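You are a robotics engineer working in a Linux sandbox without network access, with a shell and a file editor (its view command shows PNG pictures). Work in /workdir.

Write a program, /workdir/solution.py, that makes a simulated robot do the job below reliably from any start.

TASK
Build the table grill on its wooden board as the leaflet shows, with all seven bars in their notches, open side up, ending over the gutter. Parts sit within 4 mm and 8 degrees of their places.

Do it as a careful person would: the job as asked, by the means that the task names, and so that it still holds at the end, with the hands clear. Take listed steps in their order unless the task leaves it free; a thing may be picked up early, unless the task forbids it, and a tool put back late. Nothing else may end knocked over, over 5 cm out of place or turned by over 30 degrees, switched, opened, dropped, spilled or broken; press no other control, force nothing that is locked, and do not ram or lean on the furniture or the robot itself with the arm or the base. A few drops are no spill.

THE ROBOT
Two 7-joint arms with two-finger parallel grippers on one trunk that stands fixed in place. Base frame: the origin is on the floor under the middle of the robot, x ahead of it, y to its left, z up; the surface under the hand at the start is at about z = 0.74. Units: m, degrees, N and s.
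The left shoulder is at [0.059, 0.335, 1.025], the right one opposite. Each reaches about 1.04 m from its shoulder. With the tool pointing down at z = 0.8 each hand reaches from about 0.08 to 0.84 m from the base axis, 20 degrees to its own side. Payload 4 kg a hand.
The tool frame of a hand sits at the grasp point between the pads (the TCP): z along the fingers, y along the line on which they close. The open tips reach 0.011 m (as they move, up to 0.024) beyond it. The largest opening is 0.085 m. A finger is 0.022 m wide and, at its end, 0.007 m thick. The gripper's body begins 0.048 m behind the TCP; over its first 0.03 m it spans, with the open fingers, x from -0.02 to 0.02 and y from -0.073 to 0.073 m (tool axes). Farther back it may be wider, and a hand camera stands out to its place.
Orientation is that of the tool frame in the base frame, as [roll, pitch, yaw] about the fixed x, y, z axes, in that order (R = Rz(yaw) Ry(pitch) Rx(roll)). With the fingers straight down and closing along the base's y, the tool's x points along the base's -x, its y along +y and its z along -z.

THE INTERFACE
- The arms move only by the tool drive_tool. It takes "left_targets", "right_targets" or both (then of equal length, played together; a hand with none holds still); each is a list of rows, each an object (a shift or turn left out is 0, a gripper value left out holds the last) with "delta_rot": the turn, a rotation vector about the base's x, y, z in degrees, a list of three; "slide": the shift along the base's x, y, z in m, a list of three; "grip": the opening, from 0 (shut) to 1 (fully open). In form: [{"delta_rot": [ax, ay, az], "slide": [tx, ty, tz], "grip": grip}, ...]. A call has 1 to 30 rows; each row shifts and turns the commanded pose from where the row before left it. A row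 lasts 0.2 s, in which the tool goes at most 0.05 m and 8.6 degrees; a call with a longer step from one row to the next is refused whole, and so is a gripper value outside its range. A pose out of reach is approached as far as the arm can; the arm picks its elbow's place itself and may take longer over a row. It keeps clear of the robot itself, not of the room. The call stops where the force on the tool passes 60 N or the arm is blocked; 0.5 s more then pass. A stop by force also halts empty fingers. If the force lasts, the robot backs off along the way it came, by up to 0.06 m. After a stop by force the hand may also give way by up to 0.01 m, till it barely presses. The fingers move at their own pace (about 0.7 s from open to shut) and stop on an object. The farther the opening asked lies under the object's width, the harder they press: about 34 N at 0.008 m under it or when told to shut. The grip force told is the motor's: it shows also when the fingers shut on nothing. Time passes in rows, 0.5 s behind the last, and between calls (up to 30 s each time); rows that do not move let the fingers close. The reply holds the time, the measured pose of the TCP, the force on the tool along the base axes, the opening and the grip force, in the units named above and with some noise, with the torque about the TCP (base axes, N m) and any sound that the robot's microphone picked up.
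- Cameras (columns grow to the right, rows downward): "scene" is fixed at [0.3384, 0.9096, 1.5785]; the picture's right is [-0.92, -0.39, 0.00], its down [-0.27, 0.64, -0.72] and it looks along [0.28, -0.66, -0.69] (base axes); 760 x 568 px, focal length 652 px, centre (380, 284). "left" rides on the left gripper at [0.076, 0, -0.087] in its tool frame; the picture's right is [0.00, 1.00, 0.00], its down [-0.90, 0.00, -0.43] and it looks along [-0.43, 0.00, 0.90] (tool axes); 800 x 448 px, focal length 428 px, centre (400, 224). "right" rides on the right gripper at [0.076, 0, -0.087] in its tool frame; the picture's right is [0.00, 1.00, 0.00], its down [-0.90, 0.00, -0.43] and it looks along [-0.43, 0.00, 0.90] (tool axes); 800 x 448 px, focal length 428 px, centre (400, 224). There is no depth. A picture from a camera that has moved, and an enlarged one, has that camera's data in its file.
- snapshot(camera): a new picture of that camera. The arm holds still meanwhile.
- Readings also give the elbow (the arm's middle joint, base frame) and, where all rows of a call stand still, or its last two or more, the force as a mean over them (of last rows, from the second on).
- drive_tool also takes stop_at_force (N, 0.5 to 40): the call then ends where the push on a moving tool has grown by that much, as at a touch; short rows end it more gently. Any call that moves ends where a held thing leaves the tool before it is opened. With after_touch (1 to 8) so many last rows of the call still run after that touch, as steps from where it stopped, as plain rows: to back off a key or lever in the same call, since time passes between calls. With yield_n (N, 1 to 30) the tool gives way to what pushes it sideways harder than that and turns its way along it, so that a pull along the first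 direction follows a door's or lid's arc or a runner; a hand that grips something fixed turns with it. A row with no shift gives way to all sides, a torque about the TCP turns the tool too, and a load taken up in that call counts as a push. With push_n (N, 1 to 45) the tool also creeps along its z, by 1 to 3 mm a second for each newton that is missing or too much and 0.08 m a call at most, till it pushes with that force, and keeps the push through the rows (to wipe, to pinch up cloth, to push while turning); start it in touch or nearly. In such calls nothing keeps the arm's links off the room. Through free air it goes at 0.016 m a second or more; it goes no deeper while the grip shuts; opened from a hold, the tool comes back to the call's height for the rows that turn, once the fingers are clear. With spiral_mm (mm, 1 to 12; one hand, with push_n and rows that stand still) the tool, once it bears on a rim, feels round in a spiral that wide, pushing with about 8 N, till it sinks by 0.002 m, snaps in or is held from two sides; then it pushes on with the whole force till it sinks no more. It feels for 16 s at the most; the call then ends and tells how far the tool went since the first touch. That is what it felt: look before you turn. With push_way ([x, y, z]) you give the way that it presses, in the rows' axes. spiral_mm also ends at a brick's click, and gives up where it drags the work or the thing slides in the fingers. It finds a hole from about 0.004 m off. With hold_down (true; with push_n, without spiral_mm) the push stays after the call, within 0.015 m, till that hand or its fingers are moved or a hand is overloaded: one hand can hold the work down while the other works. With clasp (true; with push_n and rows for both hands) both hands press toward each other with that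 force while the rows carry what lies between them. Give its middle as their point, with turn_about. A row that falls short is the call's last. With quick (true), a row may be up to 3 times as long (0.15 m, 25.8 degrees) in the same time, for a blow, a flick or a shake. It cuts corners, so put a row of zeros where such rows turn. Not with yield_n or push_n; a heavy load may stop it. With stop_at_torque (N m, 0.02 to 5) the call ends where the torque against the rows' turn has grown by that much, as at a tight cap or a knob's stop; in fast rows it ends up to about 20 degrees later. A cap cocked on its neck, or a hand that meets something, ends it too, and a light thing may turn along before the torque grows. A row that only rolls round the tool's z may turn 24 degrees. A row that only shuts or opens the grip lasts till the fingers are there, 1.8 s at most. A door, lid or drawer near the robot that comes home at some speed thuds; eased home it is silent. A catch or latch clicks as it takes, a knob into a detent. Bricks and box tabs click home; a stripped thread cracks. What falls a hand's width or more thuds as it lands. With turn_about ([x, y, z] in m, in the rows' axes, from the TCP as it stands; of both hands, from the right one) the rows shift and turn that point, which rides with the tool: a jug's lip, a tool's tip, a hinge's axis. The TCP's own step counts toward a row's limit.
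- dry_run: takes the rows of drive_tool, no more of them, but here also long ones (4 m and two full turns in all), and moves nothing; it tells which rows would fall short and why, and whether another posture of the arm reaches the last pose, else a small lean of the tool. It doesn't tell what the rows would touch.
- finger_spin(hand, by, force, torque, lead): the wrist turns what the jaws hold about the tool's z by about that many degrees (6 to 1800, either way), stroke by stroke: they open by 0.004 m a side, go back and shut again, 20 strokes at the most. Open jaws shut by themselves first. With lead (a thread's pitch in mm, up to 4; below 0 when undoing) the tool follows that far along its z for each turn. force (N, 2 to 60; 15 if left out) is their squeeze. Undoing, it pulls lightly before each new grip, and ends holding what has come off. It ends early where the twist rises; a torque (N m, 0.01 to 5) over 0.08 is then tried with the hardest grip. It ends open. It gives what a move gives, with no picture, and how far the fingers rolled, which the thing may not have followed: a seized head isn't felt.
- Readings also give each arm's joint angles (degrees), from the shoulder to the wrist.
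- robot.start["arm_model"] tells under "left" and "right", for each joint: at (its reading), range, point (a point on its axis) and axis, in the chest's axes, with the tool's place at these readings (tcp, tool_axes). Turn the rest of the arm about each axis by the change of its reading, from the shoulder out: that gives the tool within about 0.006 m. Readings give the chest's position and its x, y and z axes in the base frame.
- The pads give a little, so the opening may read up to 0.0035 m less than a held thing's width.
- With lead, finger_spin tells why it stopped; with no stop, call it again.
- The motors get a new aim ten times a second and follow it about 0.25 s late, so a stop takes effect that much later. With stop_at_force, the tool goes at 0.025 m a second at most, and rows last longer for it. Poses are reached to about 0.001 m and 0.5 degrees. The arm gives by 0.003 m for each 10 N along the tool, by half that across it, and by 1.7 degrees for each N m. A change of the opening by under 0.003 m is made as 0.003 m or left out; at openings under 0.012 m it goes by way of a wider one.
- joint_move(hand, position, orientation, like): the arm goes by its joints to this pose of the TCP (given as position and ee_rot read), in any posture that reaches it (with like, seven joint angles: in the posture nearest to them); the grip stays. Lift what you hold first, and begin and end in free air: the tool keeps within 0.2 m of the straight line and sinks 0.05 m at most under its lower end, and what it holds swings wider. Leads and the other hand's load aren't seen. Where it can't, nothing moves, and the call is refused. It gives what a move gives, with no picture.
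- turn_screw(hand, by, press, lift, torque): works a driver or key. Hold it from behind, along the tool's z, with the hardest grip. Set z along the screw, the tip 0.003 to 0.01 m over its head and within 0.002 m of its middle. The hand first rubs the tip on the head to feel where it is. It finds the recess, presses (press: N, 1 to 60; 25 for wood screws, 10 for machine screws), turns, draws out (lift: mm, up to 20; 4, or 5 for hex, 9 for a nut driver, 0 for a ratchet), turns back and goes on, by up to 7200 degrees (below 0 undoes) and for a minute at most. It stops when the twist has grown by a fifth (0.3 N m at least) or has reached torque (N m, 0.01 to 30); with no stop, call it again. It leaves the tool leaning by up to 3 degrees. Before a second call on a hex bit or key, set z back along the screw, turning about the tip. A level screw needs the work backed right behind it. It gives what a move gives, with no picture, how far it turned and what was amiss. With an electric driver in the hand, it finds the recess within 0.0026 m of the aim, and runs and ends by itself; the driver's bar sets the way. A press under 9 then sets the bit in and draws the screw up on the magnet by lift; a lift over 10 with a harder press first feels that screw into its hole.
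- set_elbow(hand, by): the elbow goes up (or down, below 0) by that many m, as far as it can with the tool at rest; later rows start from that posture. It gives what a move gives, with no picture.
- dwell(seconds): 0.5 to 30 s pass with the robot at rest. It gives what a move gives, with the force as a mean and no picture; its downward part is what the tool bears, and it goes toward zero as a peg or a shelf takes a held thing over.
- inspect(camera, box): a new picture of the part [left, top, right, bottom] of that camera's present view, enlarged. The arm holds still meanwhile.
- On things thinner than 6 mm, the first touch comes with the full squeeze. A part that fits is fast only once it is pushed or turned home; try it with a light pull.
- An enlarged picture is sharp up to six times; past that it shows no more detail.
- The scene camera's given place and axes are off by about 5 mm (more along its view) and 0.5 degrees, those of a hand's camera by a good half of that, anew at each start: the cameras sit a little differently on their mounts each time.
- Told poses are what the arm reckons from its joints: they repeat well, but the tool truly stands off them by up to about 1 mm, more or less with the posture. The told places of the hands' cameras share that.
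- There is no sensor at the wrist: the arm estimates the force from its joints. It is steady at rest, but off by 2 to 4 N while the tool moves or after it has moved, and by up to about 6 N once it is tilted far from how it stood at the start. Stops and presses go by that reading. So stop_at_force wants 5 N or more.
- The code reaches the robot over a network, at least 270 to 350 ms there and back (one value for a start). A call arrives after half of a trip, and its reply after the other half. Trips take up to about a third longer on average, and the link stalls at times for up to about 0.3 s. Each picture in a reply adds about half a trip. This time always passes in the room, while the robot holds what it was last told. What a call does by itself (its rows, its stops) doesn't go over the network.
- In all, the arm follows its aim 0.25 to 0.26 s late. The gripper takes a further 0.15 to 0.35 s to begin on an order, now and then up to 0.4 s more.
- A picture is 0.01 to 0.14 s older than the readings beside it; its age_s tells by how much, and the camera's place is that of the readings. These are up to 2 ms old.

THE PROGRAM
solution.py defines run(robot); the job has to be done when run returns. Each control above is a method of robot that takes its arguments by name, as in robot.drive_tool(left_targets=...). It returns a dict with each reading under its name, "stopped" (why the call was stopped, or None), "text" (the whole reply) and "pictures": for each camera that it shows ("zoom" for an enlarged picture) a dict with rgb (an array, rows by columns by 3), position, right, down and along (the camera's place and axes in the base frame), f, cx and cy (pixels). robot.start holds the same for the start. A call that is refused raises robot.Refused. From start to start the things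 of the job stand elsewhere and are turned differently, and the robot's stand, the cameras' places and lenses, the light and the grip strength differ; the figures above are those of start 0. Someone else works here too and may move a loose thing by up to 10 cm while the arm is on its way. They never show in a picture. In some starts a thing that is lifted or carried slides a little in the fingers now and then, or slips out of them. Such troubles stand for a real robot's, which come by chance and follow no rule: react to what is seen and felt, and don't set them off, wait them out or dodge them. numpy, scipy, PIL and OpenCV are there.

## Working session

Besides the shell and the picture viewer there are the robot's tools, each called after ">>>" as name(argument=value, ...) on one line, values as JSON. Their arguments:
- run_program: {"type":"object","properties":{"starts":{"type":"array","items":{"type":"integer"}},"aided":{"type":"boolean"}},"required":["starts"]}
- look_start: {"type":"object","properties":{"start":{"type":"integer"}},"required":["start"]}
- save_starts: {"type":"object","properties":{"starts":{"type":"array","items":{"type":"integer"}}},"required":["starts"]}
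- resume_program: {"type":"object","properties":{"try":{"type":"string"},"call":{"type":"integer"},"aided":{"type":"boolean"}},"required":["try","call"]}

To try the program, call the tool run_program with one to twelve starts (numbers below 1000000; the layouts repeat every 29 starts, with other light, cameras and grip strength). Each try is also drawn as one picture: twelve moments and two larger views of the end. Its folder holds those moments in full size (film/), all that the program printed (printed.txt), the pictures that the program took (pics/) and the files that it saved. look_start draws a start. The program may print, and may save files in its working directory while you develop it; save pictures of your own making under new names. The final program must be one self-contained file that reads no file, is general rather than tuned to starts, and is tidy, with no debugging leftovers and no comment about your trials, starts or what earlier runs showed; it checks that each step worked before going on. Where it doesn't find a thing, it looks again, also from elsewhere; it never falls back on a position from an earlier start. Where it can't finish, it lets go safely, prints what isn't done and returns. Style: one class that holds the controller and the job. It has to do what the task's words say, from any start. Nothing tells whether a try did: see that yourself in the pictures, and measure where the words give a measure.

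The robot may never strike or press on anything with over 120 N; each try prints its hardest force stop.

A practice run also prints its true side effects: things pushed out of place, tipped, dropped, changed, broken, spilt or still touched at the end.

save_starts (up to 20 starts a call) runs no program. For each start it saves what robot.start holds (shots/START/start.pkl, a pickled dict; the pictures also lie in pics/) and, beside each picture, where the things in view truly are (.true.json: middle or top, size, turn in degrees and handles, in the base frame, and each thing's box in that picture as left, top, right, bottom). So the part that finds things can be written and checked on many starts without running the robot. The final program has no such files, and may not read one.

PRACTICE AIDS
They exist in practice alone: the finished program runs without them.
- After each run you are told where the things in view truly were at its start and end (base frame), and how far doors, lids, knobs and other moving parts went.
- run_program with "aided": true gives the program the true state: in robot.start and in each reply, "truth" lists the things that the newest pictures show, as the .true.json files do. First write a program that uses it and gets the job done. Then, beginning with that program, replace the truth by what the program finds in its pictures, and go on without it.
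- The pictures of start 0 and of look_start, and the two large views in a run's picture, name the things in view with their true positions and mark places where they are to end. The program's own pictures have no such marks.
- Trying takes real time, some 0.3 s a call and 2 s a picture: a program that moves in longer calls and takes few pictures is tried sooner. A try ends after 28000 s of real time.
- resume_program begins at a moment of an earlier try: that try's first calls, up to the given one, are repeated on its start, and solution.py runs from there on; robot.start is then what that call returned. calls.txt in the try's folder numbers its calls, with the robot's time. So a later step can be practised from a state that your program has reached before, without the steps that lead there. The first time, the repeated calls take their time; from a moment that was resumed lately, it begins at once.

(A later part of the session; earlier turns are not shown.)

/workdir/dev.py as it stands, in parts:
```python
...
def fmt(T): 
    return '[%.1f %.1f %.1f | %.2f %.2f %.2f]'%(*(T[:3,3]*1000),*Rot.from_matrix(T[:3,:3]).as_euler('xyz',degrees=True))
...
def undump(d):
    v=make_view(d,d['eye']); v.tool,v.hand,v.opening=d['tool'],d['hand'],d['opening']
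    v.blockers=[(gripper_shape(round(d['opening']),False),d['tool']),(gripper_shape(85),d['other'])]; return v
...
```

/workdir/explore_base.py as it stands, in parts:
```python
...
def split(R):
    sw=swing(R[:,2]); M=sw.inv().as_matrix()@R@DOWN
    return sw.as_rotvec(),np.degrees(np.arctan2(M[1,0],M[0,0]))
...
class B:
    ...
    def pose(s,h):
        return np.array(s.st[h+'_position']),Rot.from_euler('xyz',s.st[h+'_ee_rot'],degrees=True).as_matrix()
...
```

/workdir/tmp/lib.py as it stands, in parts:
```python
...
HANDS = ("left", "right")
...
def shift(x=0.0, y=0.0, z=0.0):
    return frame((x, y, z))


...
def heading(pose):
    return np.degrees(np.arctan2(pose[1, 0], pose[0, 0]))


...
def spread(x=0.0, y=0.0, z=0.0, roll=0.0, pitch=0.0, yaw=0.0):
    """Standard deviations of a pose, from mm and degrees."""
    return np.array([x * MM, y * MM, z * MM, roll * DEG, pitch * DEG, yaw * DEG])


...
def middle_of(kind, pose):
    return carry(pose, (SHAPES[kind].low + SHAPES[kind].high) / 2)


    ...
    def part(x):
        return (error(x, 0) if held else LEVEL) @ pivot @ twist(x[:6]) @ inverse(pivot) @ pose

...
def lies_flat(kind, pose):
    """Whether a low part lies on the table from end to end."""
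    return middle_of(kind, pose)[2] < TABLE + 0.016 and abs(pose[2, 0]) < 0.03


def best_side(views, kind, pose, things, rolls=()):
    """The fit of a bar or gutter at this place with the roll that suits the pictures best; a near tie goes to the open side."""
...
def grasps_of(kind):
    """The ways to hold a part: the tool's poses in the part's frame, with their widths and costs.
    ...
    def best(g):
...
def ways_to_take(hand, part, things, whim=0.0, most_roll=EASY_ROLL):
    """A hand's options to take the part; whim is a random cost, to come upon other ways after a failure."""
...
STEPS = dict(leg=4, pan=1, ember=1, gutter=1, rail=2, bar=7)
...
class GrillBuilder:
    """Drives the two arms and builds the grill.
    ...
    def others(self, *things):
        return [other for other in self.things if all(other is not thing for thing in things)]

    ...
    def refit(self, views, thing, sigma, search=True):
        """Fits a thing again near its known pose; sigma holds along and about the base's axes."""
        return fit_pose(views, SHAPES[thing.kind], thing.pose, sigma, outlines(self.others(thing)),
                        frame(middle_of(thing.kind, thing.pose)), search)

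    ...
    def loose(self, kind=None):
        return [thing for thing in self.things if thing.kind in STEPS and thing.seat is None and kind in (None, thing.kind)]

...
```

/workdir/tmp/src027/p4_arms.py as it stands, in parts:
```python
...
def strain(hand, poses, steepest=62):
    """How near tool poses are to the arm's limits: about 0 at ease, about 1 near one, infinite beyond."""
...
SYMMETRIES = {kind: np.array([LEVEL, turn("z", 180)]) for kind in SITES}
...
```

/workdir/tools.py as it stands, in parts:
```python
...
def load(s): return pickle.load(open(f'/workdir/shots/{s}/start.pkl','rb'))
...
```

```bash
cd /workdir && cat > tmp/t62.py <<'E'
from dev import *
import sys
def builder(f):
    b=GrillBuilder(SimpleNamespace(start={})); vars(b).update(pickle.load(open(f,'rb'))); return b
if __name__=='__main__':
  for f in ('runs/028_start92/c0769.pkl','runs/028_start92/c0839.pkl','runs/028_start92/c0952.pkl','runs/028_start92/c1002.pkl'):
    b=builder(f); part=b.loose('rail')[0]; things=b.others(part); print(f,fmt(part.pose),[(t.kind,fmt(t.pose)) for t in things if t.kind=='rack'])
    g=grasps_of('rail')
    for h in HANDS[1:]:
        w=ways_to_take(h,part,things)
        for k in np.flatnonzero(np.isfinite(w.floors)):
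            r=w.best(k); print('  ',h,k,g.widths[k],'floor %.1f cost %.1f'%(w.floors[k],r.cost),end=';')
    print()
E
./py tmp/t62.py | cut -c1-1200; grep -n "rack" src/p1_shapes.py; grep -h "HUNT#" runs/0[12]*/log.txt | grep TRUE | python3 -c "
import sys,re
for l in sys.stdin:
    m=re.search(r'HUNT#\d+ (\w+) ev (-?\d+) q ([\d.]+) w ([\d.]+).*TRUE\((-?\d+) (-?\d+) (-?\d+)',l)
    if not m: continue
    k,ev,q,w,*e=m.groups(); ok=max(abs(int(v)) for v in e)<10
    if float(q)>.42 and int(ev)>20 and (not ok or float(w)<.3): print(k,ev,q,w,'TRUE' if ok else 'false',e)
"
```

```text
runs/028_start92/c0769.pkl [792.4 -285.6 762.0 | 89.94 -0.15 -87.90] [('rack', '[637.7 -298.3 740.0 | 0.00 0.00 -0.04]')]

runs/028_start92/c0839.pkl [792.2 -285.2 762.1 | 89.83 0.08 -87.95] [('rack', '[635.7 -601.6 740.0 | 0.00 0.00 -0.51]')]

runs/028_start92/c0952.pkl [792.4 -285.4 761.5 | 89.10 0.07 -87.85] [('rack', '[634.4 -291.0 740.0 | 0.00 0.00 0.31]')]

runs/028_start92/c1002.pkl [792.5 -285.3 762.4 | 90.89 -0.09 -87.91] [('rack', '[792.3 699.8 740.0 | 0.00 0.00 0.02]')]
   right 702 35 floor 0.9 cost 0.9;   right 703 35 floor 1.0 cost 1.0;   right 704 35 floor 1.2 cost 1.2;   right 705 35 floor 1.0 cost 1.0;   right 706 35 floor 1.2 cost 1.2;   right 707 35 floor 1.3 cost 1.3;   right 708 35 floor 1.0 cost 1.0;   right 709 35 floor 1.1 cost 1.1;   right 710 35 floor 1.2 cost 1.2;   right 711 35 floor 0.8 cost 0.8;   right 712 35 floor 1.0 cost 1.0;   right 713 35 floor 1.1 cost 1.1;   right 714 35 floor 0.8 cost 0.8;   right 715 35 floor 1.0 cost 1.0;   right 716 35 floor 1.1 cost 1.1;   right 717 35 floor 1.0 cost 1.0;   right 718 35 floor 1.1 cost 1.1;   right 719 35 floor 1.2 cost 1.2;   right 720 35 floor 1.0 cost 1.0;   right 721 35 floor 1.2 cost 1.2;   right 722 35 floor 1.3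 cost 1.3;   right 723 35 floor 0.9 cost 0.9;   right 724 35 floor 1.0 cost 1.0;   right 725 35 floor 1.2 cost 1.2;   right 726 35 floor 1.4 cost 1.4;   right 727 35 floor 1.6 cost 1.6;   right 728 35 floor 1.7 cost 1.7;   right 729 35 floor 1.6 cost 1.6;   right 730 35 floor 1.8 cost 1.8;   right 731 35 floor 1.9 cost 1.9;   right 732 35 floor 1.4 cost 1.4;   right 733 35 floor 1.5 cost 1.5;   right 734 35 floor 1.7 cost 1.7;   right 735 35 floor 1.3 cost 1.3;   right 7
143:def rack_shape(full):
157:              rack=rack_shape(False), full_rack=rack_shape(True),
bar 1428 0.73 0.68 false ['-3', '33', '1']
bar 1626 0.76 0.72 false ['-3', '33', '-0']
bar 1776 0.76 0.65 false ['-3', '33', '1']
bar 1480 0.74 0.68 false ['-3', '33', '0']
bar 1639 0.75 0.68 false ['-3', '33', '1']
bar 1717 0.75 0.69 false ['-3', '33', '0']
bar 1517 0.75 0.70 false ['-2', '33', '1']
bar 1612 0.76 0.71 false ['-2', '33', '0']
bar 88 0.44 0.18 false ['-78', '-167', '-73']
bar 690 0.57 0.47 false ['-21', '62', '-0']
bar 799 0.55 0.45 false ['-25', '67', '-0']
bar 803 0.54 0.43 false ['-19', '58', '-0']
bar 783 0.56 0.45 false ['-19', '59', '-0']
bar 810 0.57 0.46 false ['-18', '-110', '-1']
bar 769 0.55 0.46 false ['61', '100', '-0']
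gutter 293 0.52 0.07 false ['-0', '16', '-1']
gutter 358 0.64 0.25 TRUE ['-3', '2', '-2']
bar 279 0.43 0.38 false ['-62', '-125', '-3']
gutter 558 0.68 0.63 false ['-178', '-356', '181']
bar 1084 0.67 0.64 false ['60', '97', '0']
bar 357 0.50 0.42 false ['-198', '141', '1']
bar 595 0.50 0.39 false ['-199', '144', '2']
bar 796 0.70 0.62 false ['24', '12', '0']
bar 1231 0.72 0.67 false ['22', '381', '120']
```

```bash
cd /workdir && sed -n 1,94p src/p4_arms.py; cat > tmp/t63.py <<'E'
from t62 import *
b=builder('runs/028_start92/c0769.pkl'); part=b.loose('rail')[0]; g=grasps_of('rail')
print(len(b.loose('rail')),[fmt(t.pose) for t in b.loose('rail')])
for k in (702,711,714):
    for S in SYMMETRIES['rail']:
        T=part.pose@S@g.poses[k]; print(k,fmt(T),strain('right',T[None]), g.roll_costs[k], np.linalg.det(T[:3,:3]), np.abs(T[:3,:3].T@T[:3,:3]-np.eye(3)).max())
E
./py tmp/t63.py
```

```text
# ---------------------------------------------------------------- the arms' reach

SIDE = dict(left=1, right=-1)
OTHER = dict(left="right", right="left")
SHOULDER = {hand: np.array([0.059, 0.335 * side, 1.025]) for hand, side in SIDE.items()}
UPPER_ARM, FOREARM, WRIST, SPAN = 0.4208, 0.3143, 0.3095, 0.722
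DOWN = np.diag([-1.0, 1.0, -1.0])
MOUNT = frame((0.076, 0, -0.087), np.array([(0, 1, 0), (-0.903, 0, -0.42964), (-0.42964, 0, 0.903)]).T)


def wrist_of(hand, poses):
    """Where the wrist stands, seen from the shoulder."""
    return poses[..., :3, 3] - WRIST * poses[..., :3, 2] - SHOULDER[hand]


def yaw_of(hand, poses):
    """The yaw in the middle of the last joint's range, and how far the tool is turned from it."""
    x, z = poses[..., :3, 0], poses[..., :3, 2]
    level = x + x[..., 2:] / (1.0001 - z[..., 2:]) * z
    wrist = wrist_of(hand, poses)
    middle = np.degrees(np.arctan2(wrist[..., 1], wrist[..., 0])) - 20 * SIDE[hand] + 180
    return middle, (np.degrees(np.arctan2(-level[..., 1], -level[..., 0])) - middle + 180) % 360 - 180


def strain(hand, poses, steepest=62):
    """How near tool poses are to the arm's limits: about 0 at ease, about 1 near one, infinite beyond."""
    wrist = wrist_of(hand, poses)
    span, way = np.linalg.norm(wrist, axis=-1, keepdims=True), unit(wrist)
    along = (UPPER_ARM ** 2 - FOREARM ** 2 + span ** 2) / (2 * span)
    elbow = along * way + np.sqrt(np.maximum(UPPER_ARM ** 2 - along ** 2, 0)) * unit(UP - way[..., 2:] * way)
    bend = np.degrees(np.arccos((unit(wrist - elbow) * poses[..., :3, 2]).sum(-1).clip(-1, 1)))
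    shoulder = np.degrees(np.arctan2((elbow[..., :2] * unit(wrist[..., :2])).sum(-1), elbow[..., 2]))
    lean = np.degrees(np.arccos(-poses[..., 2, 2].clip(-1, 1)))
    across = -SIDE[hand] * poses[..., 1, 3]
    shares = np.array([(span[..., 0] - 0.68) / (SPAN - 0.68), (0.35 - span[..., 0]) / 0.06, (bend - 95) / 18, (35 - bend) / 22,
                       (25 - shoulder) / 18, lean / steepest, (np.abs(yaw_of(hand, poses)[1]) - 90) / 58, across / 0.2]).clip(0)
    return np.where(shares.max(0) > 1, np.inf, (shares ** 2).sum(0))


def to_posture(hand, pose, last_joint=0.0):
    """A tool pose as its position, its lean (two angles) and its yaw, counted as the last joint turns."""
    way = pose[:3, 2]
    lean = unit((way[1], -way[0], 0)) * np.degrees(np.arccos(np.clip(-way[2], -1, 1)))
    middle, yaw = yaw_of(hand, pose)
    return np.r_[pose[:3, 3], lean[:2], middle + yaw + 360 * np.round((-SIDE[hand] * last_joint - yaw) / 360)]


def from_posture(posture):
    return twist(np.r_[posture[:3], np.radians(posture[3:5]), 0]) @ turn("z", posture[5]) @ frame(axes=DOWN)


def between(start, end, step=0.04, angle=7.0):
    """The poses of a straight move between two postures, from the first step to the end."""
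    way = end - start
    count = int(np.ceil(max(np.linalg.norm(way[:3]) / step, np.linalg.norm(way[3:]) / angle, 1e-6)))
    return [from_posture(start + way * k / count) for k in range(1, count + 1)]


def within_reach(hand, pose):
    """The pose, drawn level towards the shoulder as far as the arm needs."""
    wrist = wrist_of(hand, pose)
    excess = np.linalg.norm(wrist[:2]) - np.sqrt(SPAN ** 2 - wrist[2] ** 2)
    return shift(*-max(excess, 0) * unit(wrist[:2])) @ pose


def aimed(eye, target, side):
    """The tool pose that points the hand's camera from eye at target, with the camera on this side of the hand."""
    along = unit(np.subtract(target, eye))
    right = unit(np.cross(along, side))
    return frame(eye, np.c_[right, np.cross(along, right), along]) @ inverse(MOUNT)


SIGHTS = np.array([aimed((0, 0, 0), turn("yz", (slant, bearing))[:3, :3] @ -UP, turn("z", side)[:3, 0]) for slant in (0, 12, 24, 36)
                   for bearing in range(0, 360, 30 if slant else 360) for side in range(0, 360, 20)])


def viewpoint(hand, target, distance, way, near):
    """An easy tool pose, turned much as the pose near, whose camera looks at the target about along this way."""
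    poses, along = SIGHTS.copy(), (SIGHTS @ MOUNT)[:, :3, 2]
    poses[:, :3, 3] += target - distance * along
    costs = (np.minimum(3 * strain(hand, poses), 12 + 30 * np.linalg.norm(wrist_of(hand, poses), axis=1))
             + 30 * (1 - along @ unit(way)) + np.abs(yaw_of(hand, poses)[1] - yaw_of(hand, near)[1]) / 100)
    return poses[np.argmin(costs)]


def rows_along(start, poses):
    return [dict(slide=(b[:3, 3] - a[:3, 3]).tolist(), delta_rot=rotation_between(a, b).tolist())
            for a, b in zip([start] + poses, poses)]


# ---------------------------------------------------------------- grasps

1 ['[792.4 -285.6 762.0 | 89.94 -0.15 -87.90]']
702 [774.3 -269.7 777.3 | -179.94 0.15 92.10] [0.9675] [0.  1.4 1.4] 0.9999999999999999 3.3306690738754696e-16
702 [775.5 -302.8 746.8 | -0.06 -0.15 -87.90] [inf] [0.  1.4 1.4] 0.9999999999999999 3.3306690738754696e-16
711 [774.3 -269.8 746.7 | -0.06 -0.15 -87.90] [inf] [0.  1.4 1.4] 0.9999999999999999 3.3306690738754696e-16
711 [775.5 -302.7 777.4 | -179.94 0.15 92.10] [0.9183] [0.  1.4 1.4] 0.9999999999999999 3.3306690738754696e-16
714 [775.5 -302.7 777.4 | -179.94 0.15 92.10] [0.9183] [0.  1.4 1.4] 0.9999999999999999 3.3306690738754696e-16
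714 [774.3 -269.8 746.7 | -0.06 -0.15 -87.90] [inf] [0.  1.4 1.4] 0.9999999999999999 3.3306690738754696e-16
```

```bash
cd /workdir && cat > tmp/t64.py <<'E'
import glob,re,collections
n=collections.Counter(); seen=set()
for f in sorted(glob.glob('runs/0[12]*_start*/log.txt')):
    run=int(f[5:8])
    if run<15: continue
    kind=None; drop=-99; phase=''; plan=''
    L=open(f).read().splitlines()
    for i,l in enumerate(L):
        w=l.split()
        if len(w)<2: continue
        try: t=float(w[0])
        except: continue
        if w[1]=='PLAN': kind=w[2]; n['plan '+kind]+=1; plan=re.search(r'part \[(\S+ \S+)',l).group(1)
        if w[1] in('PICK','PLACE','HAND_OVER','SET_DOWN'): phase=w[1]; t0=t
        if 'TEST' in l: drop=t
        if ('fingers are empty' in l or 'not between' in l) and 'TROUBLE' in l and t-drop>15:
            h=next((x for x in L[i:i+60] if 'HUNT#' in x),''); m=re.search(r'\[(.*?)\]',h)
            print(f[5:-8],kind,phase,'+%.0fs'%(t-t0),'from',plan,'->',m and m.group(1)); n[kind]+=1
print(n)
E
python3 tmp/t64.py | cut -c1-150
```

```text
015_start4 gutter PICK +32s from 624.0 -489.8 -> None
015_start9 bar PICK +35s from 872.8 -87.8 -> None
015_start9 bar PICK +32s from 862.3 -91.0 -> None
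015_start9 bar PICK +36s from 847.3 -95.9 -> None
016_start38 bar PICK +22s from 474.7 -167.5 -> None
017_start60 gutter PLACE +2s from 736.5 -13.2 -> 750.1 -8.4 750.0|-92.5 0.2 95.1
017_start60 gutter PICK +56s from 749.2 -8.7 -> 740.1 -9.6 759.2|-173.1 0.1 95.1
017_start60 gutter PICK +54s from 748.8 -8.7 -> 748.2 -8.6 747.4|-87.5 -0.8 95.4
017_start60 gutter PICK +54s from 748.2 -8.6 -> 748.6 -9.2 748.2|-88.6 -0.6 95.3
017_start60 gutter PICK +56s from 748.6 -9.2 -> 747.8 -6.4 746.3|-87.2 -0.3 95.5
018_start33 bar PICK +21s from 583.1 -174.1 -> 544.1 -141.3 739.3|-1.3 0.4 3.8
018_start33 bar PLACE +2s from 567.0 -270.0 -> 570.6 -305.7 755.3|-179.6 0.1 7.7
018_start37 bar PLACE +4s from 584.2 -314.6 -> 640.5 -94.0 860.7|0.4 0.0 178.3
018_start37 bar PLACE +2s from 556.9 -449.3 -> 555.7 -456.0 743.5|-56.9 -0.1 168.8
018_start39 leg PICK +24s from 432.4 289.5 -> 432.6 287.3 771.1|-0.0 -0.7 0.0
018_start41 bar PICK +22s from 532.1 -66.8 -> 589.7 -25.8 758.8|161.1 -1.2 -0.6
018_start43 gutter PLACE +2s from 774.9 37.9 -> 778.3 39.9 739.5|1.3 0.1 85.1
021_start39 bar PICK +23s from 515.5 -76.3 -> 515.2 -81.8 747.3|90.0 0.1 5.2
021_start39 bar PICK +28s from 534.1 -204.9 -> 534.5 -205.2 739.9|0.2 -0.1 177.9
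021_start62 bar PICK +22s from 546.8 -365.2 -> 545.6 -365.4 741.2|0.2 0.0 -0.4
022_start101 gutter PICK +46s from 519.6 15.0 -> 514.3 13.5 834.7|23.3 -0.5 89.4
022_start89 rail SET_DOWN +5s from 563.1 -73.2 -> 555.8 332.9 742.0|92.4 0.3 -90.0
022_start90 bar PICK +22s from 533.9 -264.3 -> 534.0 -272.2 743.6|-56.5 -0.0 -0.1
023_start88 leg PLACE +4s from 586.1 -59.6 -> 668.9 1.8 774.7|179.3 89.1 -149.3
023_start88 rail PICK +37s from 762.1 -381.9 -> 761.1 -381.7 739.9|-0.0 0.1 59.7
023_start94 gutter PICK +31s from 622.1 350.7 -> 623.0 359.5 738.9|-0.3 0.1 -1.0
024_start16 bar PLACE +6s from 572.5 -599.0 -> 596.3 -327.4 755.5|-179.5 0.1 23.5
024_start17 leg PICK +19s from 479.9 -18.3 -> 477.7 -16.8 772.0|-0.1 -0.4 0.0
024_start18 bar PICK +22s from 546.7 -434.0 -> 602.2 -408.6 743.6|56.6 -0.0 33.8
026_start44 bar PICK +26s from 529.9 -304.8 -> 486.6 -357.3 743.3|-55.9 -0.2 -0.3
026_start48 bar PICK +16s from 505.8 -344.8 -> 505.9 -345.4 748.0|-89.9 0.1 1.5
026_start50 bar PICK +43s from 666.8 -523.4 -> 728.8 -547.3 738.6|0.4 0.0 29.1
026_start50 bar PICK +36s from 728.8 -547.3 -> 729.7 -549.6 738.2|1.6 -0.0 28.8
027_start110 bar PICK +22s from 603.1 -168.4 -> 643.7 -130.2 740.3|-0.5 0.0 2.0
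027_start44 bar HAND_OVER +6s from 869.9 -117.0 -> 590.7 -80.5 759.6|-55.8 -0.0 83.9
027_start52 pan PLACE +3s from 630.0 550.0 -> 633.4 552.4 738.9|0.0 0.1 165.5
027_start52 gutter PLACE +4s from 620.0 270.0 -> 620.7 267.9 740.0|0.1 0.2 -0.1
027_start52 bar PLACE +4s from 640.5 -491.4 -> 639.8 -493.0 740.2|-0.4 -0.2 169.2
027_start81 bar PICK +26s from 603.7 -167.9 -> 603.0 -168.0 739.3|0.6 0.0 2.2
028_start52 bar PLACE +5s from 601.7 -267.4 -> 604.5 -234.9 755.6|-179.4 -0.0 173.6
028_start52 bar PICK +46s from 628.6 -218.6 -> 627.2 -229.9 740.2|-0.4 -0.0 174.7
028_start60 bar PICK +23s from 556.2 -473.9 -> 557.8 -469.4 748.3|90.9 -0.1 172.1
028_start63 gutter PICK +21s from 798.0 64.9 -> 815.4 133.5 739.6|-0.2 -0.1 106.9
028_start63 gutter PICK +48s from 731.5 -316.6 -> 530.9 40.5 831.0|0.0 0.0 -85.7
028_start63 gutter PICK +49s from 731.3 -316.3 -> 541.4 41.2 841.0|90.0 0.0 -85.7
028_start89 gutter PICK +22s from 736.2 -12.3 -> 796.6 -66.4 738.3|0.4 -0.2 92.8
Counter({'plan bar': 356, 'plan leg': 260, 'plan gutter': 171, 'plan rail': 103, 'plan ember': 66, 'plan pan': 63, 'bar': 26, 'gutter': 14, 'leg': 3, 
```

```bash
cd /workdir && cat > tmp/t65.py <<'E'
from dev import *
out={}
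for d in sorted(glob.glob('runs/02[2-8]_start*')):
    fs=sorted(glob.glob(d+'/s[0-9]*.pkl'))
    if len(fs)<2: continue
    first=pickle.load(open(fs[0],'rb'))['things']; fx=[t for t in first if t.kind in('rack','block','leaflet')]
    for n in range(2,min(len(fs),4)+1):
        S=SimpleNamespace(**pickle.load(open(fs[n-1],'rb'))); views=[undump(v) for v in S.views]
        b=GrillBuilder(SimpleNamespace(start={})); b.things=[t for t in S.things if t.kind in STEPS or t.kind=='board']+fx
        for t in fx:
            q=b.refit(views,t,spread(1.5,1.5,yaw=.7),False); keep=t.pose; bad=[]
            for dx,dy in ((.012,0),(0,.012),(.03,.02)):
                t.pose=shift(dx,dy)@keep; bad.append(b.refit(views,t,spread(1.5,1.5,yaw=.7),False))
            t.pose=keep
            out.setdefault(t.kind,[]).append((q.quality,q.weakest,max(x.quality for x in bad),max(x.weakest for x in bad),t.score,d[5:]+'/%d'%n))
for k,r in out.items():
    a=np.array([x[:4] for x in r]); print(k,len(r)); print('  q',np.round(np.percentile(a[:,0],[0,3,10,50]),2),'w',np.round(np.percentile(a[:,1],[0,3,10,50]),2),'moved q',np.round(np.percentile(a[:,2],[50,90,100]),2),'w',np.round(np.percentile(a[:,3],[50,90,100]),2))
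    print('  ',[(round(x[0],2),round(x[1],2),round(float(x[4]),2),x[5]) for x in sorted(r)[:5]])
E
timeout 550 ./py tmp/t65.py 2>&1 | sed 's/np.float64//g' | cut -c1-400
```

```text
leaflet 67
  q [0.51 0.54 0.59 0.66] w [0.18 0.22 0.27 0.41] moved q [0.6  0.68 0.77] w [0.3  0.49 0.73]
   [((0.51), (0.19), 0.36, '023_start88/2'), ((0.52), (0.18), 0.39, '023_start94/4'), ((0.54), (0.22), 0.28, '028_start64/4'), ((0.56), (0.26), 0.36, '023_start88/3'), ((0.58), (0.35), 0.49, '023_start92/3')]
block 67
  q [0.31 0.33 0.4  0.47] w [0.23 0.25 0.32 0.37] moved q [0.19 0.28 0.42] w [0.1  0.24 0.33]
   [((0.31), (0.24), 0.14, '023_start100/3'), ((0.31), (0.25), 0.14, '023_start100/2'), ((0.33), (0.23), 0.14, '023_start100/4'), ((0.38), (0.32), 0.65, '022_start90/4'), ((0.38), (0.29), 0.47, '028_start60/4')]
rack 67
  q [0.3  0.31 0.35 0.43] w [0.12 0.15 0.19 0.28] moved q [0.3  0.39 0.44] w [0.14 0.21 0.3 ]
   [((0.3), (0.19), 0.28, '028_start64/4'), ((0.3), (0.15), 0.17, '023_start99/3'), ((0.31), (0.13), 0.17, '023_start99/4'), ((0.32), (0.12), 0.17, '023_start99/2'), ((0.33), (0.2), 0.29, '023_start92/4')]
```

```bash
cd /workdir && cat > tmp/t66.py <<'E'
from dev import *
for f in sorted(glob.glob('runs/0[12]*_start*/h[0-9]*.pkl')):
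    H=pickle.load(open(f,'rb'))
    if H['kind']!='gutter' or int(f[5:8])<17: continue
    r=H['result']; T=[t for tr in H['truths'] for t in tr[-1] if 'gutter' in t['name']]
    if not T: continue
    c=np.array(T[-1]['centre']); m=middle_of('gutter',r.pose)
    if np.linalg.norm((c-m)[:2])>.02 or not lies_flat('gutter',r.pose): continue
    views=[undump(v) for v in H['views']]; s=[]
    for roll in (0,180,90,-90):
        x=best_side(views,'gutter',r.pose,H['things'],[roll]); s.append(x.quality+x.weakest)
    print(f[5:-4],'z %.0f'%(c[2]*1000),'yaw %.0f'%heading(r.pose),np.round(s,2),'side-up %.2f'%(max(s[2:])-max(s[:2])))
E
timeout 570 ./py tmp/t66.py 2>&1 | cut -c1-200
```

```text
017_start58/h035 z 750 yaw -88 [1.44 1.43 1.32 1.24] side-up -0.12
017_start58/h036 z 750 yaw 91 [1.44 1.41 1.2  1.24] side-up -0.20
017_start58/h037 z 750 yaw 91 [1.35 1.38 1.22 1.35] side-up -0.03
017_start58/h038 z 750 yaw -89 [1.46 1.41 1.14 1.22] side-up -0.24
017_start58/h039 z 750 yaw 91 [1.5  1.48 1.38 1.42] side-up -0.08
017_start58/h040 z 750 yaw 92 [1.37 1.38 1.2  1.34] side-up -0.03
017_start58/h041 z 750 yaw -89 [1.47 1.5  1.14 1.19] side-up -0.31
017_start60/h037 z 750 yaw 95 [1.29 1.25 1.23 1.28] side-up -0.02
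017_start60/h039 z 750 yaw 95 [1.25 1.19 1.14 1.29] side-up 0.04
017_start60/h041 z 750 yaw 95 [1.29 1.26 1.   1.14] side-up -0.15
017_start60/h042 z 750 yaw -85 [1.25 1.21 1.06 1.12] side-up -0.13
017_start60/h044 z 750 yaw 95 [1.3  1.26 1.16 1.25] side-up -0.06
017_start60/h046 z 750 yaw 95 [1.18 1.21 1.04 1.27] side-up 0.06
017_start60/h048 z 750 yaw 95 [1.24 1.23 1.07 1.09] side-up -0.15
017_start64/h023 z 750 yaw -93 [1.64 1.59 1.45 1.29] side-up -0.19
017_start64/h030 z 750 yaw 87 [1.29 1.3  0.98 1.14] side-up -0.16
017_start64/h037 z 750 yaw 86 [1.37 1.3  1.05 1.31] side-up -0.06
017_start64/h038 z 750 yaw -93 [1.36 1.34 1.36 1.12] side-up 0.00
017_start64/h039 z 750 yaw -94 [1.25 1.2  1.03 1.04] side-up -0.21
017_start64/h040 z 750 yaw -93 [1.32 1.29 1.19 1.13] side-up -0.13
017_start64/h041 z 750 yaw -93 [1.4  1.31 1.16 1.15] side-up -0.24
017_start64/h042 z 750 yaw -93 [1.17 1.18 0.95 0.96] side-up -0.22
017_start64/h043 z 750 yaw -94 [1.3  1.34 1.04 1.05] side-up -0.29
017_start69/h024 z 750 yaw 90 [1.45 1.48 1.35 1.2 ] side-up -0.13
017_start69/h031 z 750 yaw 90 [1.23 1.25 1.4  1.29] side-up 0.15
017_start69/h033 z 750 yaw 90 [1.36 1.29 1.04 1.19] side-up -0.17
017_start69/h034 z 750 yaw 90 [1.53 1.43 1.14 1.18] side-up -0.35
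017_start69/h035 z 750 yaw 90 [1.28 1.31 1.35 1.17] side-up 0.04
017_start69/h036 z 750 yaw 90 [1.38 1.36 1.21 1.27] side-up -0.11
017_start69/h037 z 750 yaw 90 [1.54 1.45 1.32 1.2 ] side-up -0.22
017_start69/h038 z 750 yaw 90 [1.28 1.28 1.26 1.01] side-up -0.02
018_start39/h034 z 750 yaw 101 [1.15 1.15 0.97 1.07] side-up -0.08
018_start39/h036 z 750 yaw 102 [1.28 1.24 1.29 1.26] side-up 0.01
018_start39/h039 z 750 yaw 30 [1.13 1.03 1.07 1.06] side-up -0.05
018_start39/h049 z 750 yaw 0 [1.16 1.2  0.93 1.  ] side-up -0.20
018_start43/h038 z 750 yaw 85 [1.46 1.43 1.18 1.28] side-up -0.18
022_start89/h053 z 750 yaw 163 [1.17 1.2  0.99 1.05] side-up -0.15
023_start88/h038 z 753 yaw 0 [0.9  0.82 1.47 1.17] side-up 0.57
023_start88/h040 z 753 yaw 0 [0.93 0.83 1.49 1.38] side-up 0.56
023_start88/h042 z 753 yaw 0 [0.65 0.75 1.46 1.18] side-up 0.71
023_start92/h034 z 753 yaw -0 [1.01 0.91 1.41 1.32] side-up 0.40
023_start92/h036 z 753 yaw 180 [0.99 0.65 1.45 1.57] side-up 0.57
023_start92/h038 z 753 yaw -0 [0.91 0.9  1.63 1.34] side-up 0.72
023_start94/h041 z 750 yaw 0 [1.22 1.44 1.   0.94] side-up -0.44
023_start94/h043 z 750 yaw 0 [1.31 1.35 0.82 0.84] side-up -0.51
023_start94/h045 z 750 yaw 0 [1.17 1.24 0.95 0.98] side-up -0.26
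023_start94/h047 z 750 yaw -1 [1.25 1.42 0.95 0.88] side-up -0.47
023_start94/h049 z 750 yaw -1 [1.29 1.34 0.83 0.8 ] side-up -0.52
027_start52/h036 z 750 yaw -0 [1.24 1.29 1.11 1.05] side-up -0.18
027_start52/h056 z 750 yaw 43 [1.24 1.22 1.37 1.16] side-up 0.14
028_start52/h037 z 750 yaw -2 [1.32 1.33 1.13 1.04] side-up -0.20
028_start60/h035 z 750 yaw 89 [1.28 1.28 1.15 0.97] side-up -0.13
028_start60/h039 z 750 yaw 89 [1.05 1.08 1.1  1.02] side-up 0.01
028_start60/h040 z 750 yaw 88 [1.11 1.09 1.1  1.2 ] side-up 0.10
028_start60/h041 z 750 yaw 89 [1.21 1.21 1.04 1.17] side-up -0.04
028_start63/h035 z 750 yaw 107 [1.26 1.24 1.11 1.09] side-up -0.15
028_start63/h037 z 753 yaw 109 [0.72 0.66 0.88 1.08] side-up 0.36
028_start64/h035 z 753 yaw 12 [0.79 0.89 1.46 1.46] side-up 0.57
028_start64/h037 z 753 yaw 12 [0.93 0.93 1.46 1.47] side-up 0.54
028_start64/h039 z 753 yaw 12 [0.86 0.86 1.45 1.42] side-up 0.59
028_start64/h042 z 753 yaw -0 [1.   0.94 1.48 1.24] side-up 0.48
028_start89/h035 z 750 yaw 93 [1.48 1.44 0.91 1.05] side-up -0.42
028_start89/h037 z 750 yaw 95 [1.34 1.37 1.09 1.15] side-up -0.22
028_start92/h035 z 750 yaw 107 [1.29 1.28 1.28 1.37] side-up 0.08
```

```bash
cd /workdir && cp -r src tmp/src028 && for d in runs/02[1-8]_start*; do [ -f $d/log.txt ] && grep " thing \(rack\|block\|leaflet\) " $d/log.txt | tr -d '[' | awk -v d=$d '{k=$3; if(!(k in x)){x[k]=$4;y[k]=$5; if($NF<0.3) print "first",d,k,$NF} else {e=sqrt(($4-x[k])^2+($5-y[k])^2); if(e>8) print "off",substr(d,6),$1,k,int(e),$NF}}'; done | head -50
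```

```text
first runs/021_start39 rack 0.29
first runs/021_start59 rack 0.27
first runs/021_start70 rack 0.28
first runs/022_start89 rack 0.27
first runs/022_start93 rack 0.24
off 022_start93 551.7 leaflet 9 0.29
first runs/022_start96 rack 0.26
off 022_start96 959.7 leaflet 9 0.34
first runs/023_start100 block 0.14
off 023_start100 643.2 leaflet 8 0.38
off 023_start100 786.8 leaflet 8 0.41
off 023_start100 1076.0 leaflet 9 0.39
off 023_start100 1379.6 leaflet 8 0.39
off 023_start100 1525.2 leaflet 8 0.38
first runs/023_start88 rack 0.28
off 023_start88 153.9 leaflet 9 0.40
off 023_start88 536.2 leaflet 8 0.39
off 023_start88 602.2 leaflet 10 0.36
off 023_start88 826.3 leaflet 9 0.39
off 023_start88 956.2 leaflet 8 0.40
off 023_start91 508.9 leaflet 8 0.38
first runs/023_start92 rack 0.29
off 023_start92 580.6 leaflet 9 0.47
first runs/023_start94 rack 0.26
off 023_start94 609.9 leaflet 8 0.35
first runs/023_start99 rack 0.17
off 023_start99 415.9 leaflet 21 0.38
off 023_start99 547.4 leaflet 17 0.36
off 023_start99 595.1 leaflet 17 0.37
off 023_start99 648.7 leaflet 17 0.36
off 023_start99 698.3 leaflet 18 0.32
off 023_start99 752.4 leaflet 18 0.37
off 023_start99 799.5 leaflet 18 0.37
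off 023_start99 851.0 leaflet 22 0.35
off 023_start99 906.0 leaflet 19 0.32
off 023_start99 954.3 leaflet 17 0.36
first runs/024_start100 rack 0.27
first runs/024_start15 rack 0.22
off 024_start15 222.7 leaflet 18 0.46
first runs/024_start16 rack 0.18
first runs/026_start48 rack 0.23
first runs/026_start50 block 0.27
first runs/026_start50 rack 0.17
first runs/027_start50 block 0.26
first runs/027_start50 rack 0.18
first runs/027_start52 leaflet 0.29
first runs/028_start60 rack 0.26
first runs/028_start63 rack 0.26
off 028_start63 665.9 leaflet 9 0.43
off 028_start63 978.3 leaflet 8 0.42
```

```bash
cd /workdir && for d in runs/02[1-8]_start*; do [ -f $d/log.txt ] && grep " thing \(rack\|block\) " $d/log.txt | tr -d '[' | awk -v d=$d '{k=$3; if(!(k in x)){x[k]=$4;y[k]=$5} else {e=sqrt(($4-x[k])^2+($5-y[k])^2); if(e>8) print "off",substr(d,6),$1,k,int(e),$NF}}'; done | head -30; grep " thing \(rack\|block\|rail\) " runs/026_start50/log.txt runs/023_start99/log.txt runs/023_start100/log.txt| awk '$2<30' | cut -c1-140; sed -n 143,150p src/p1_shapes.py
```

```text
off 028_start63 1215.9 rack 12 0.20
off 028_start63 1346.7 rack 12 0.17
off 028_start92 769.5 rack 125 0.18
off 028_start92 839.5 rack 337 0.21
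off 028_start92 952.6 rack 128 0.21
off 028_start92 1002.6 rack 989 0.16
runs/026_start50/log.txt:  21.2     thing block [464.3 0.5 740.0|0.0 0.0 90.3] None 0.27
runs/026_start50/log.txt:  21.2     thing rack [776.9 -272.3 740.0|0.0 0.0 95.4] None 0.17
runs/026_start50/log.txt:  21.2     thing rail [752.9 -275.6 748.0|0.0 0.0 95.2] None 0.47
runs/026_start50/log.txt:  21.2     thing rail [800.5 -271.0 748.0|0.0 0.0 95.3] None 0.39
runs/023_start99/log.txt:  22.8     thing block [463.4 150.4 740.0|0.0 0.0 90.0] None 0.54
runs/023_start99/log.txt:  22.8     thing rack [773.2 -181.5 740.0|0.0 0.0 93.9] None 0.17
runs/023_start99/log.txt:  22.8     thing rail [749.7 -182.5 748.0|0.0 0.0 93.6] None 0.60
runs/023_start99/log.txt:  22.8     thing rail [797.5 -179.3 748.0|0.0 0.0 93.7] None 0.50
def rack_shape(full):
    posts = [box(62, 78, -21, 21, 8, 24)] + mirrored([box(62, 78, 27, 41, 8, 24)], 1)
    rails = mirrored([piece / MM + (0, 24, 8) for piece in rail_shape().pieces], 1)
    return make_shape([box(-80, 80, -42, 42, 0, 8)] + mirrored(posts, 0) + rails * full, pitch=3.0)


def bar_shape():
    side = [prism([(4, 0), (8, 6), (6, 6.6), (3.2, 2)], 0, -82, 82),
```

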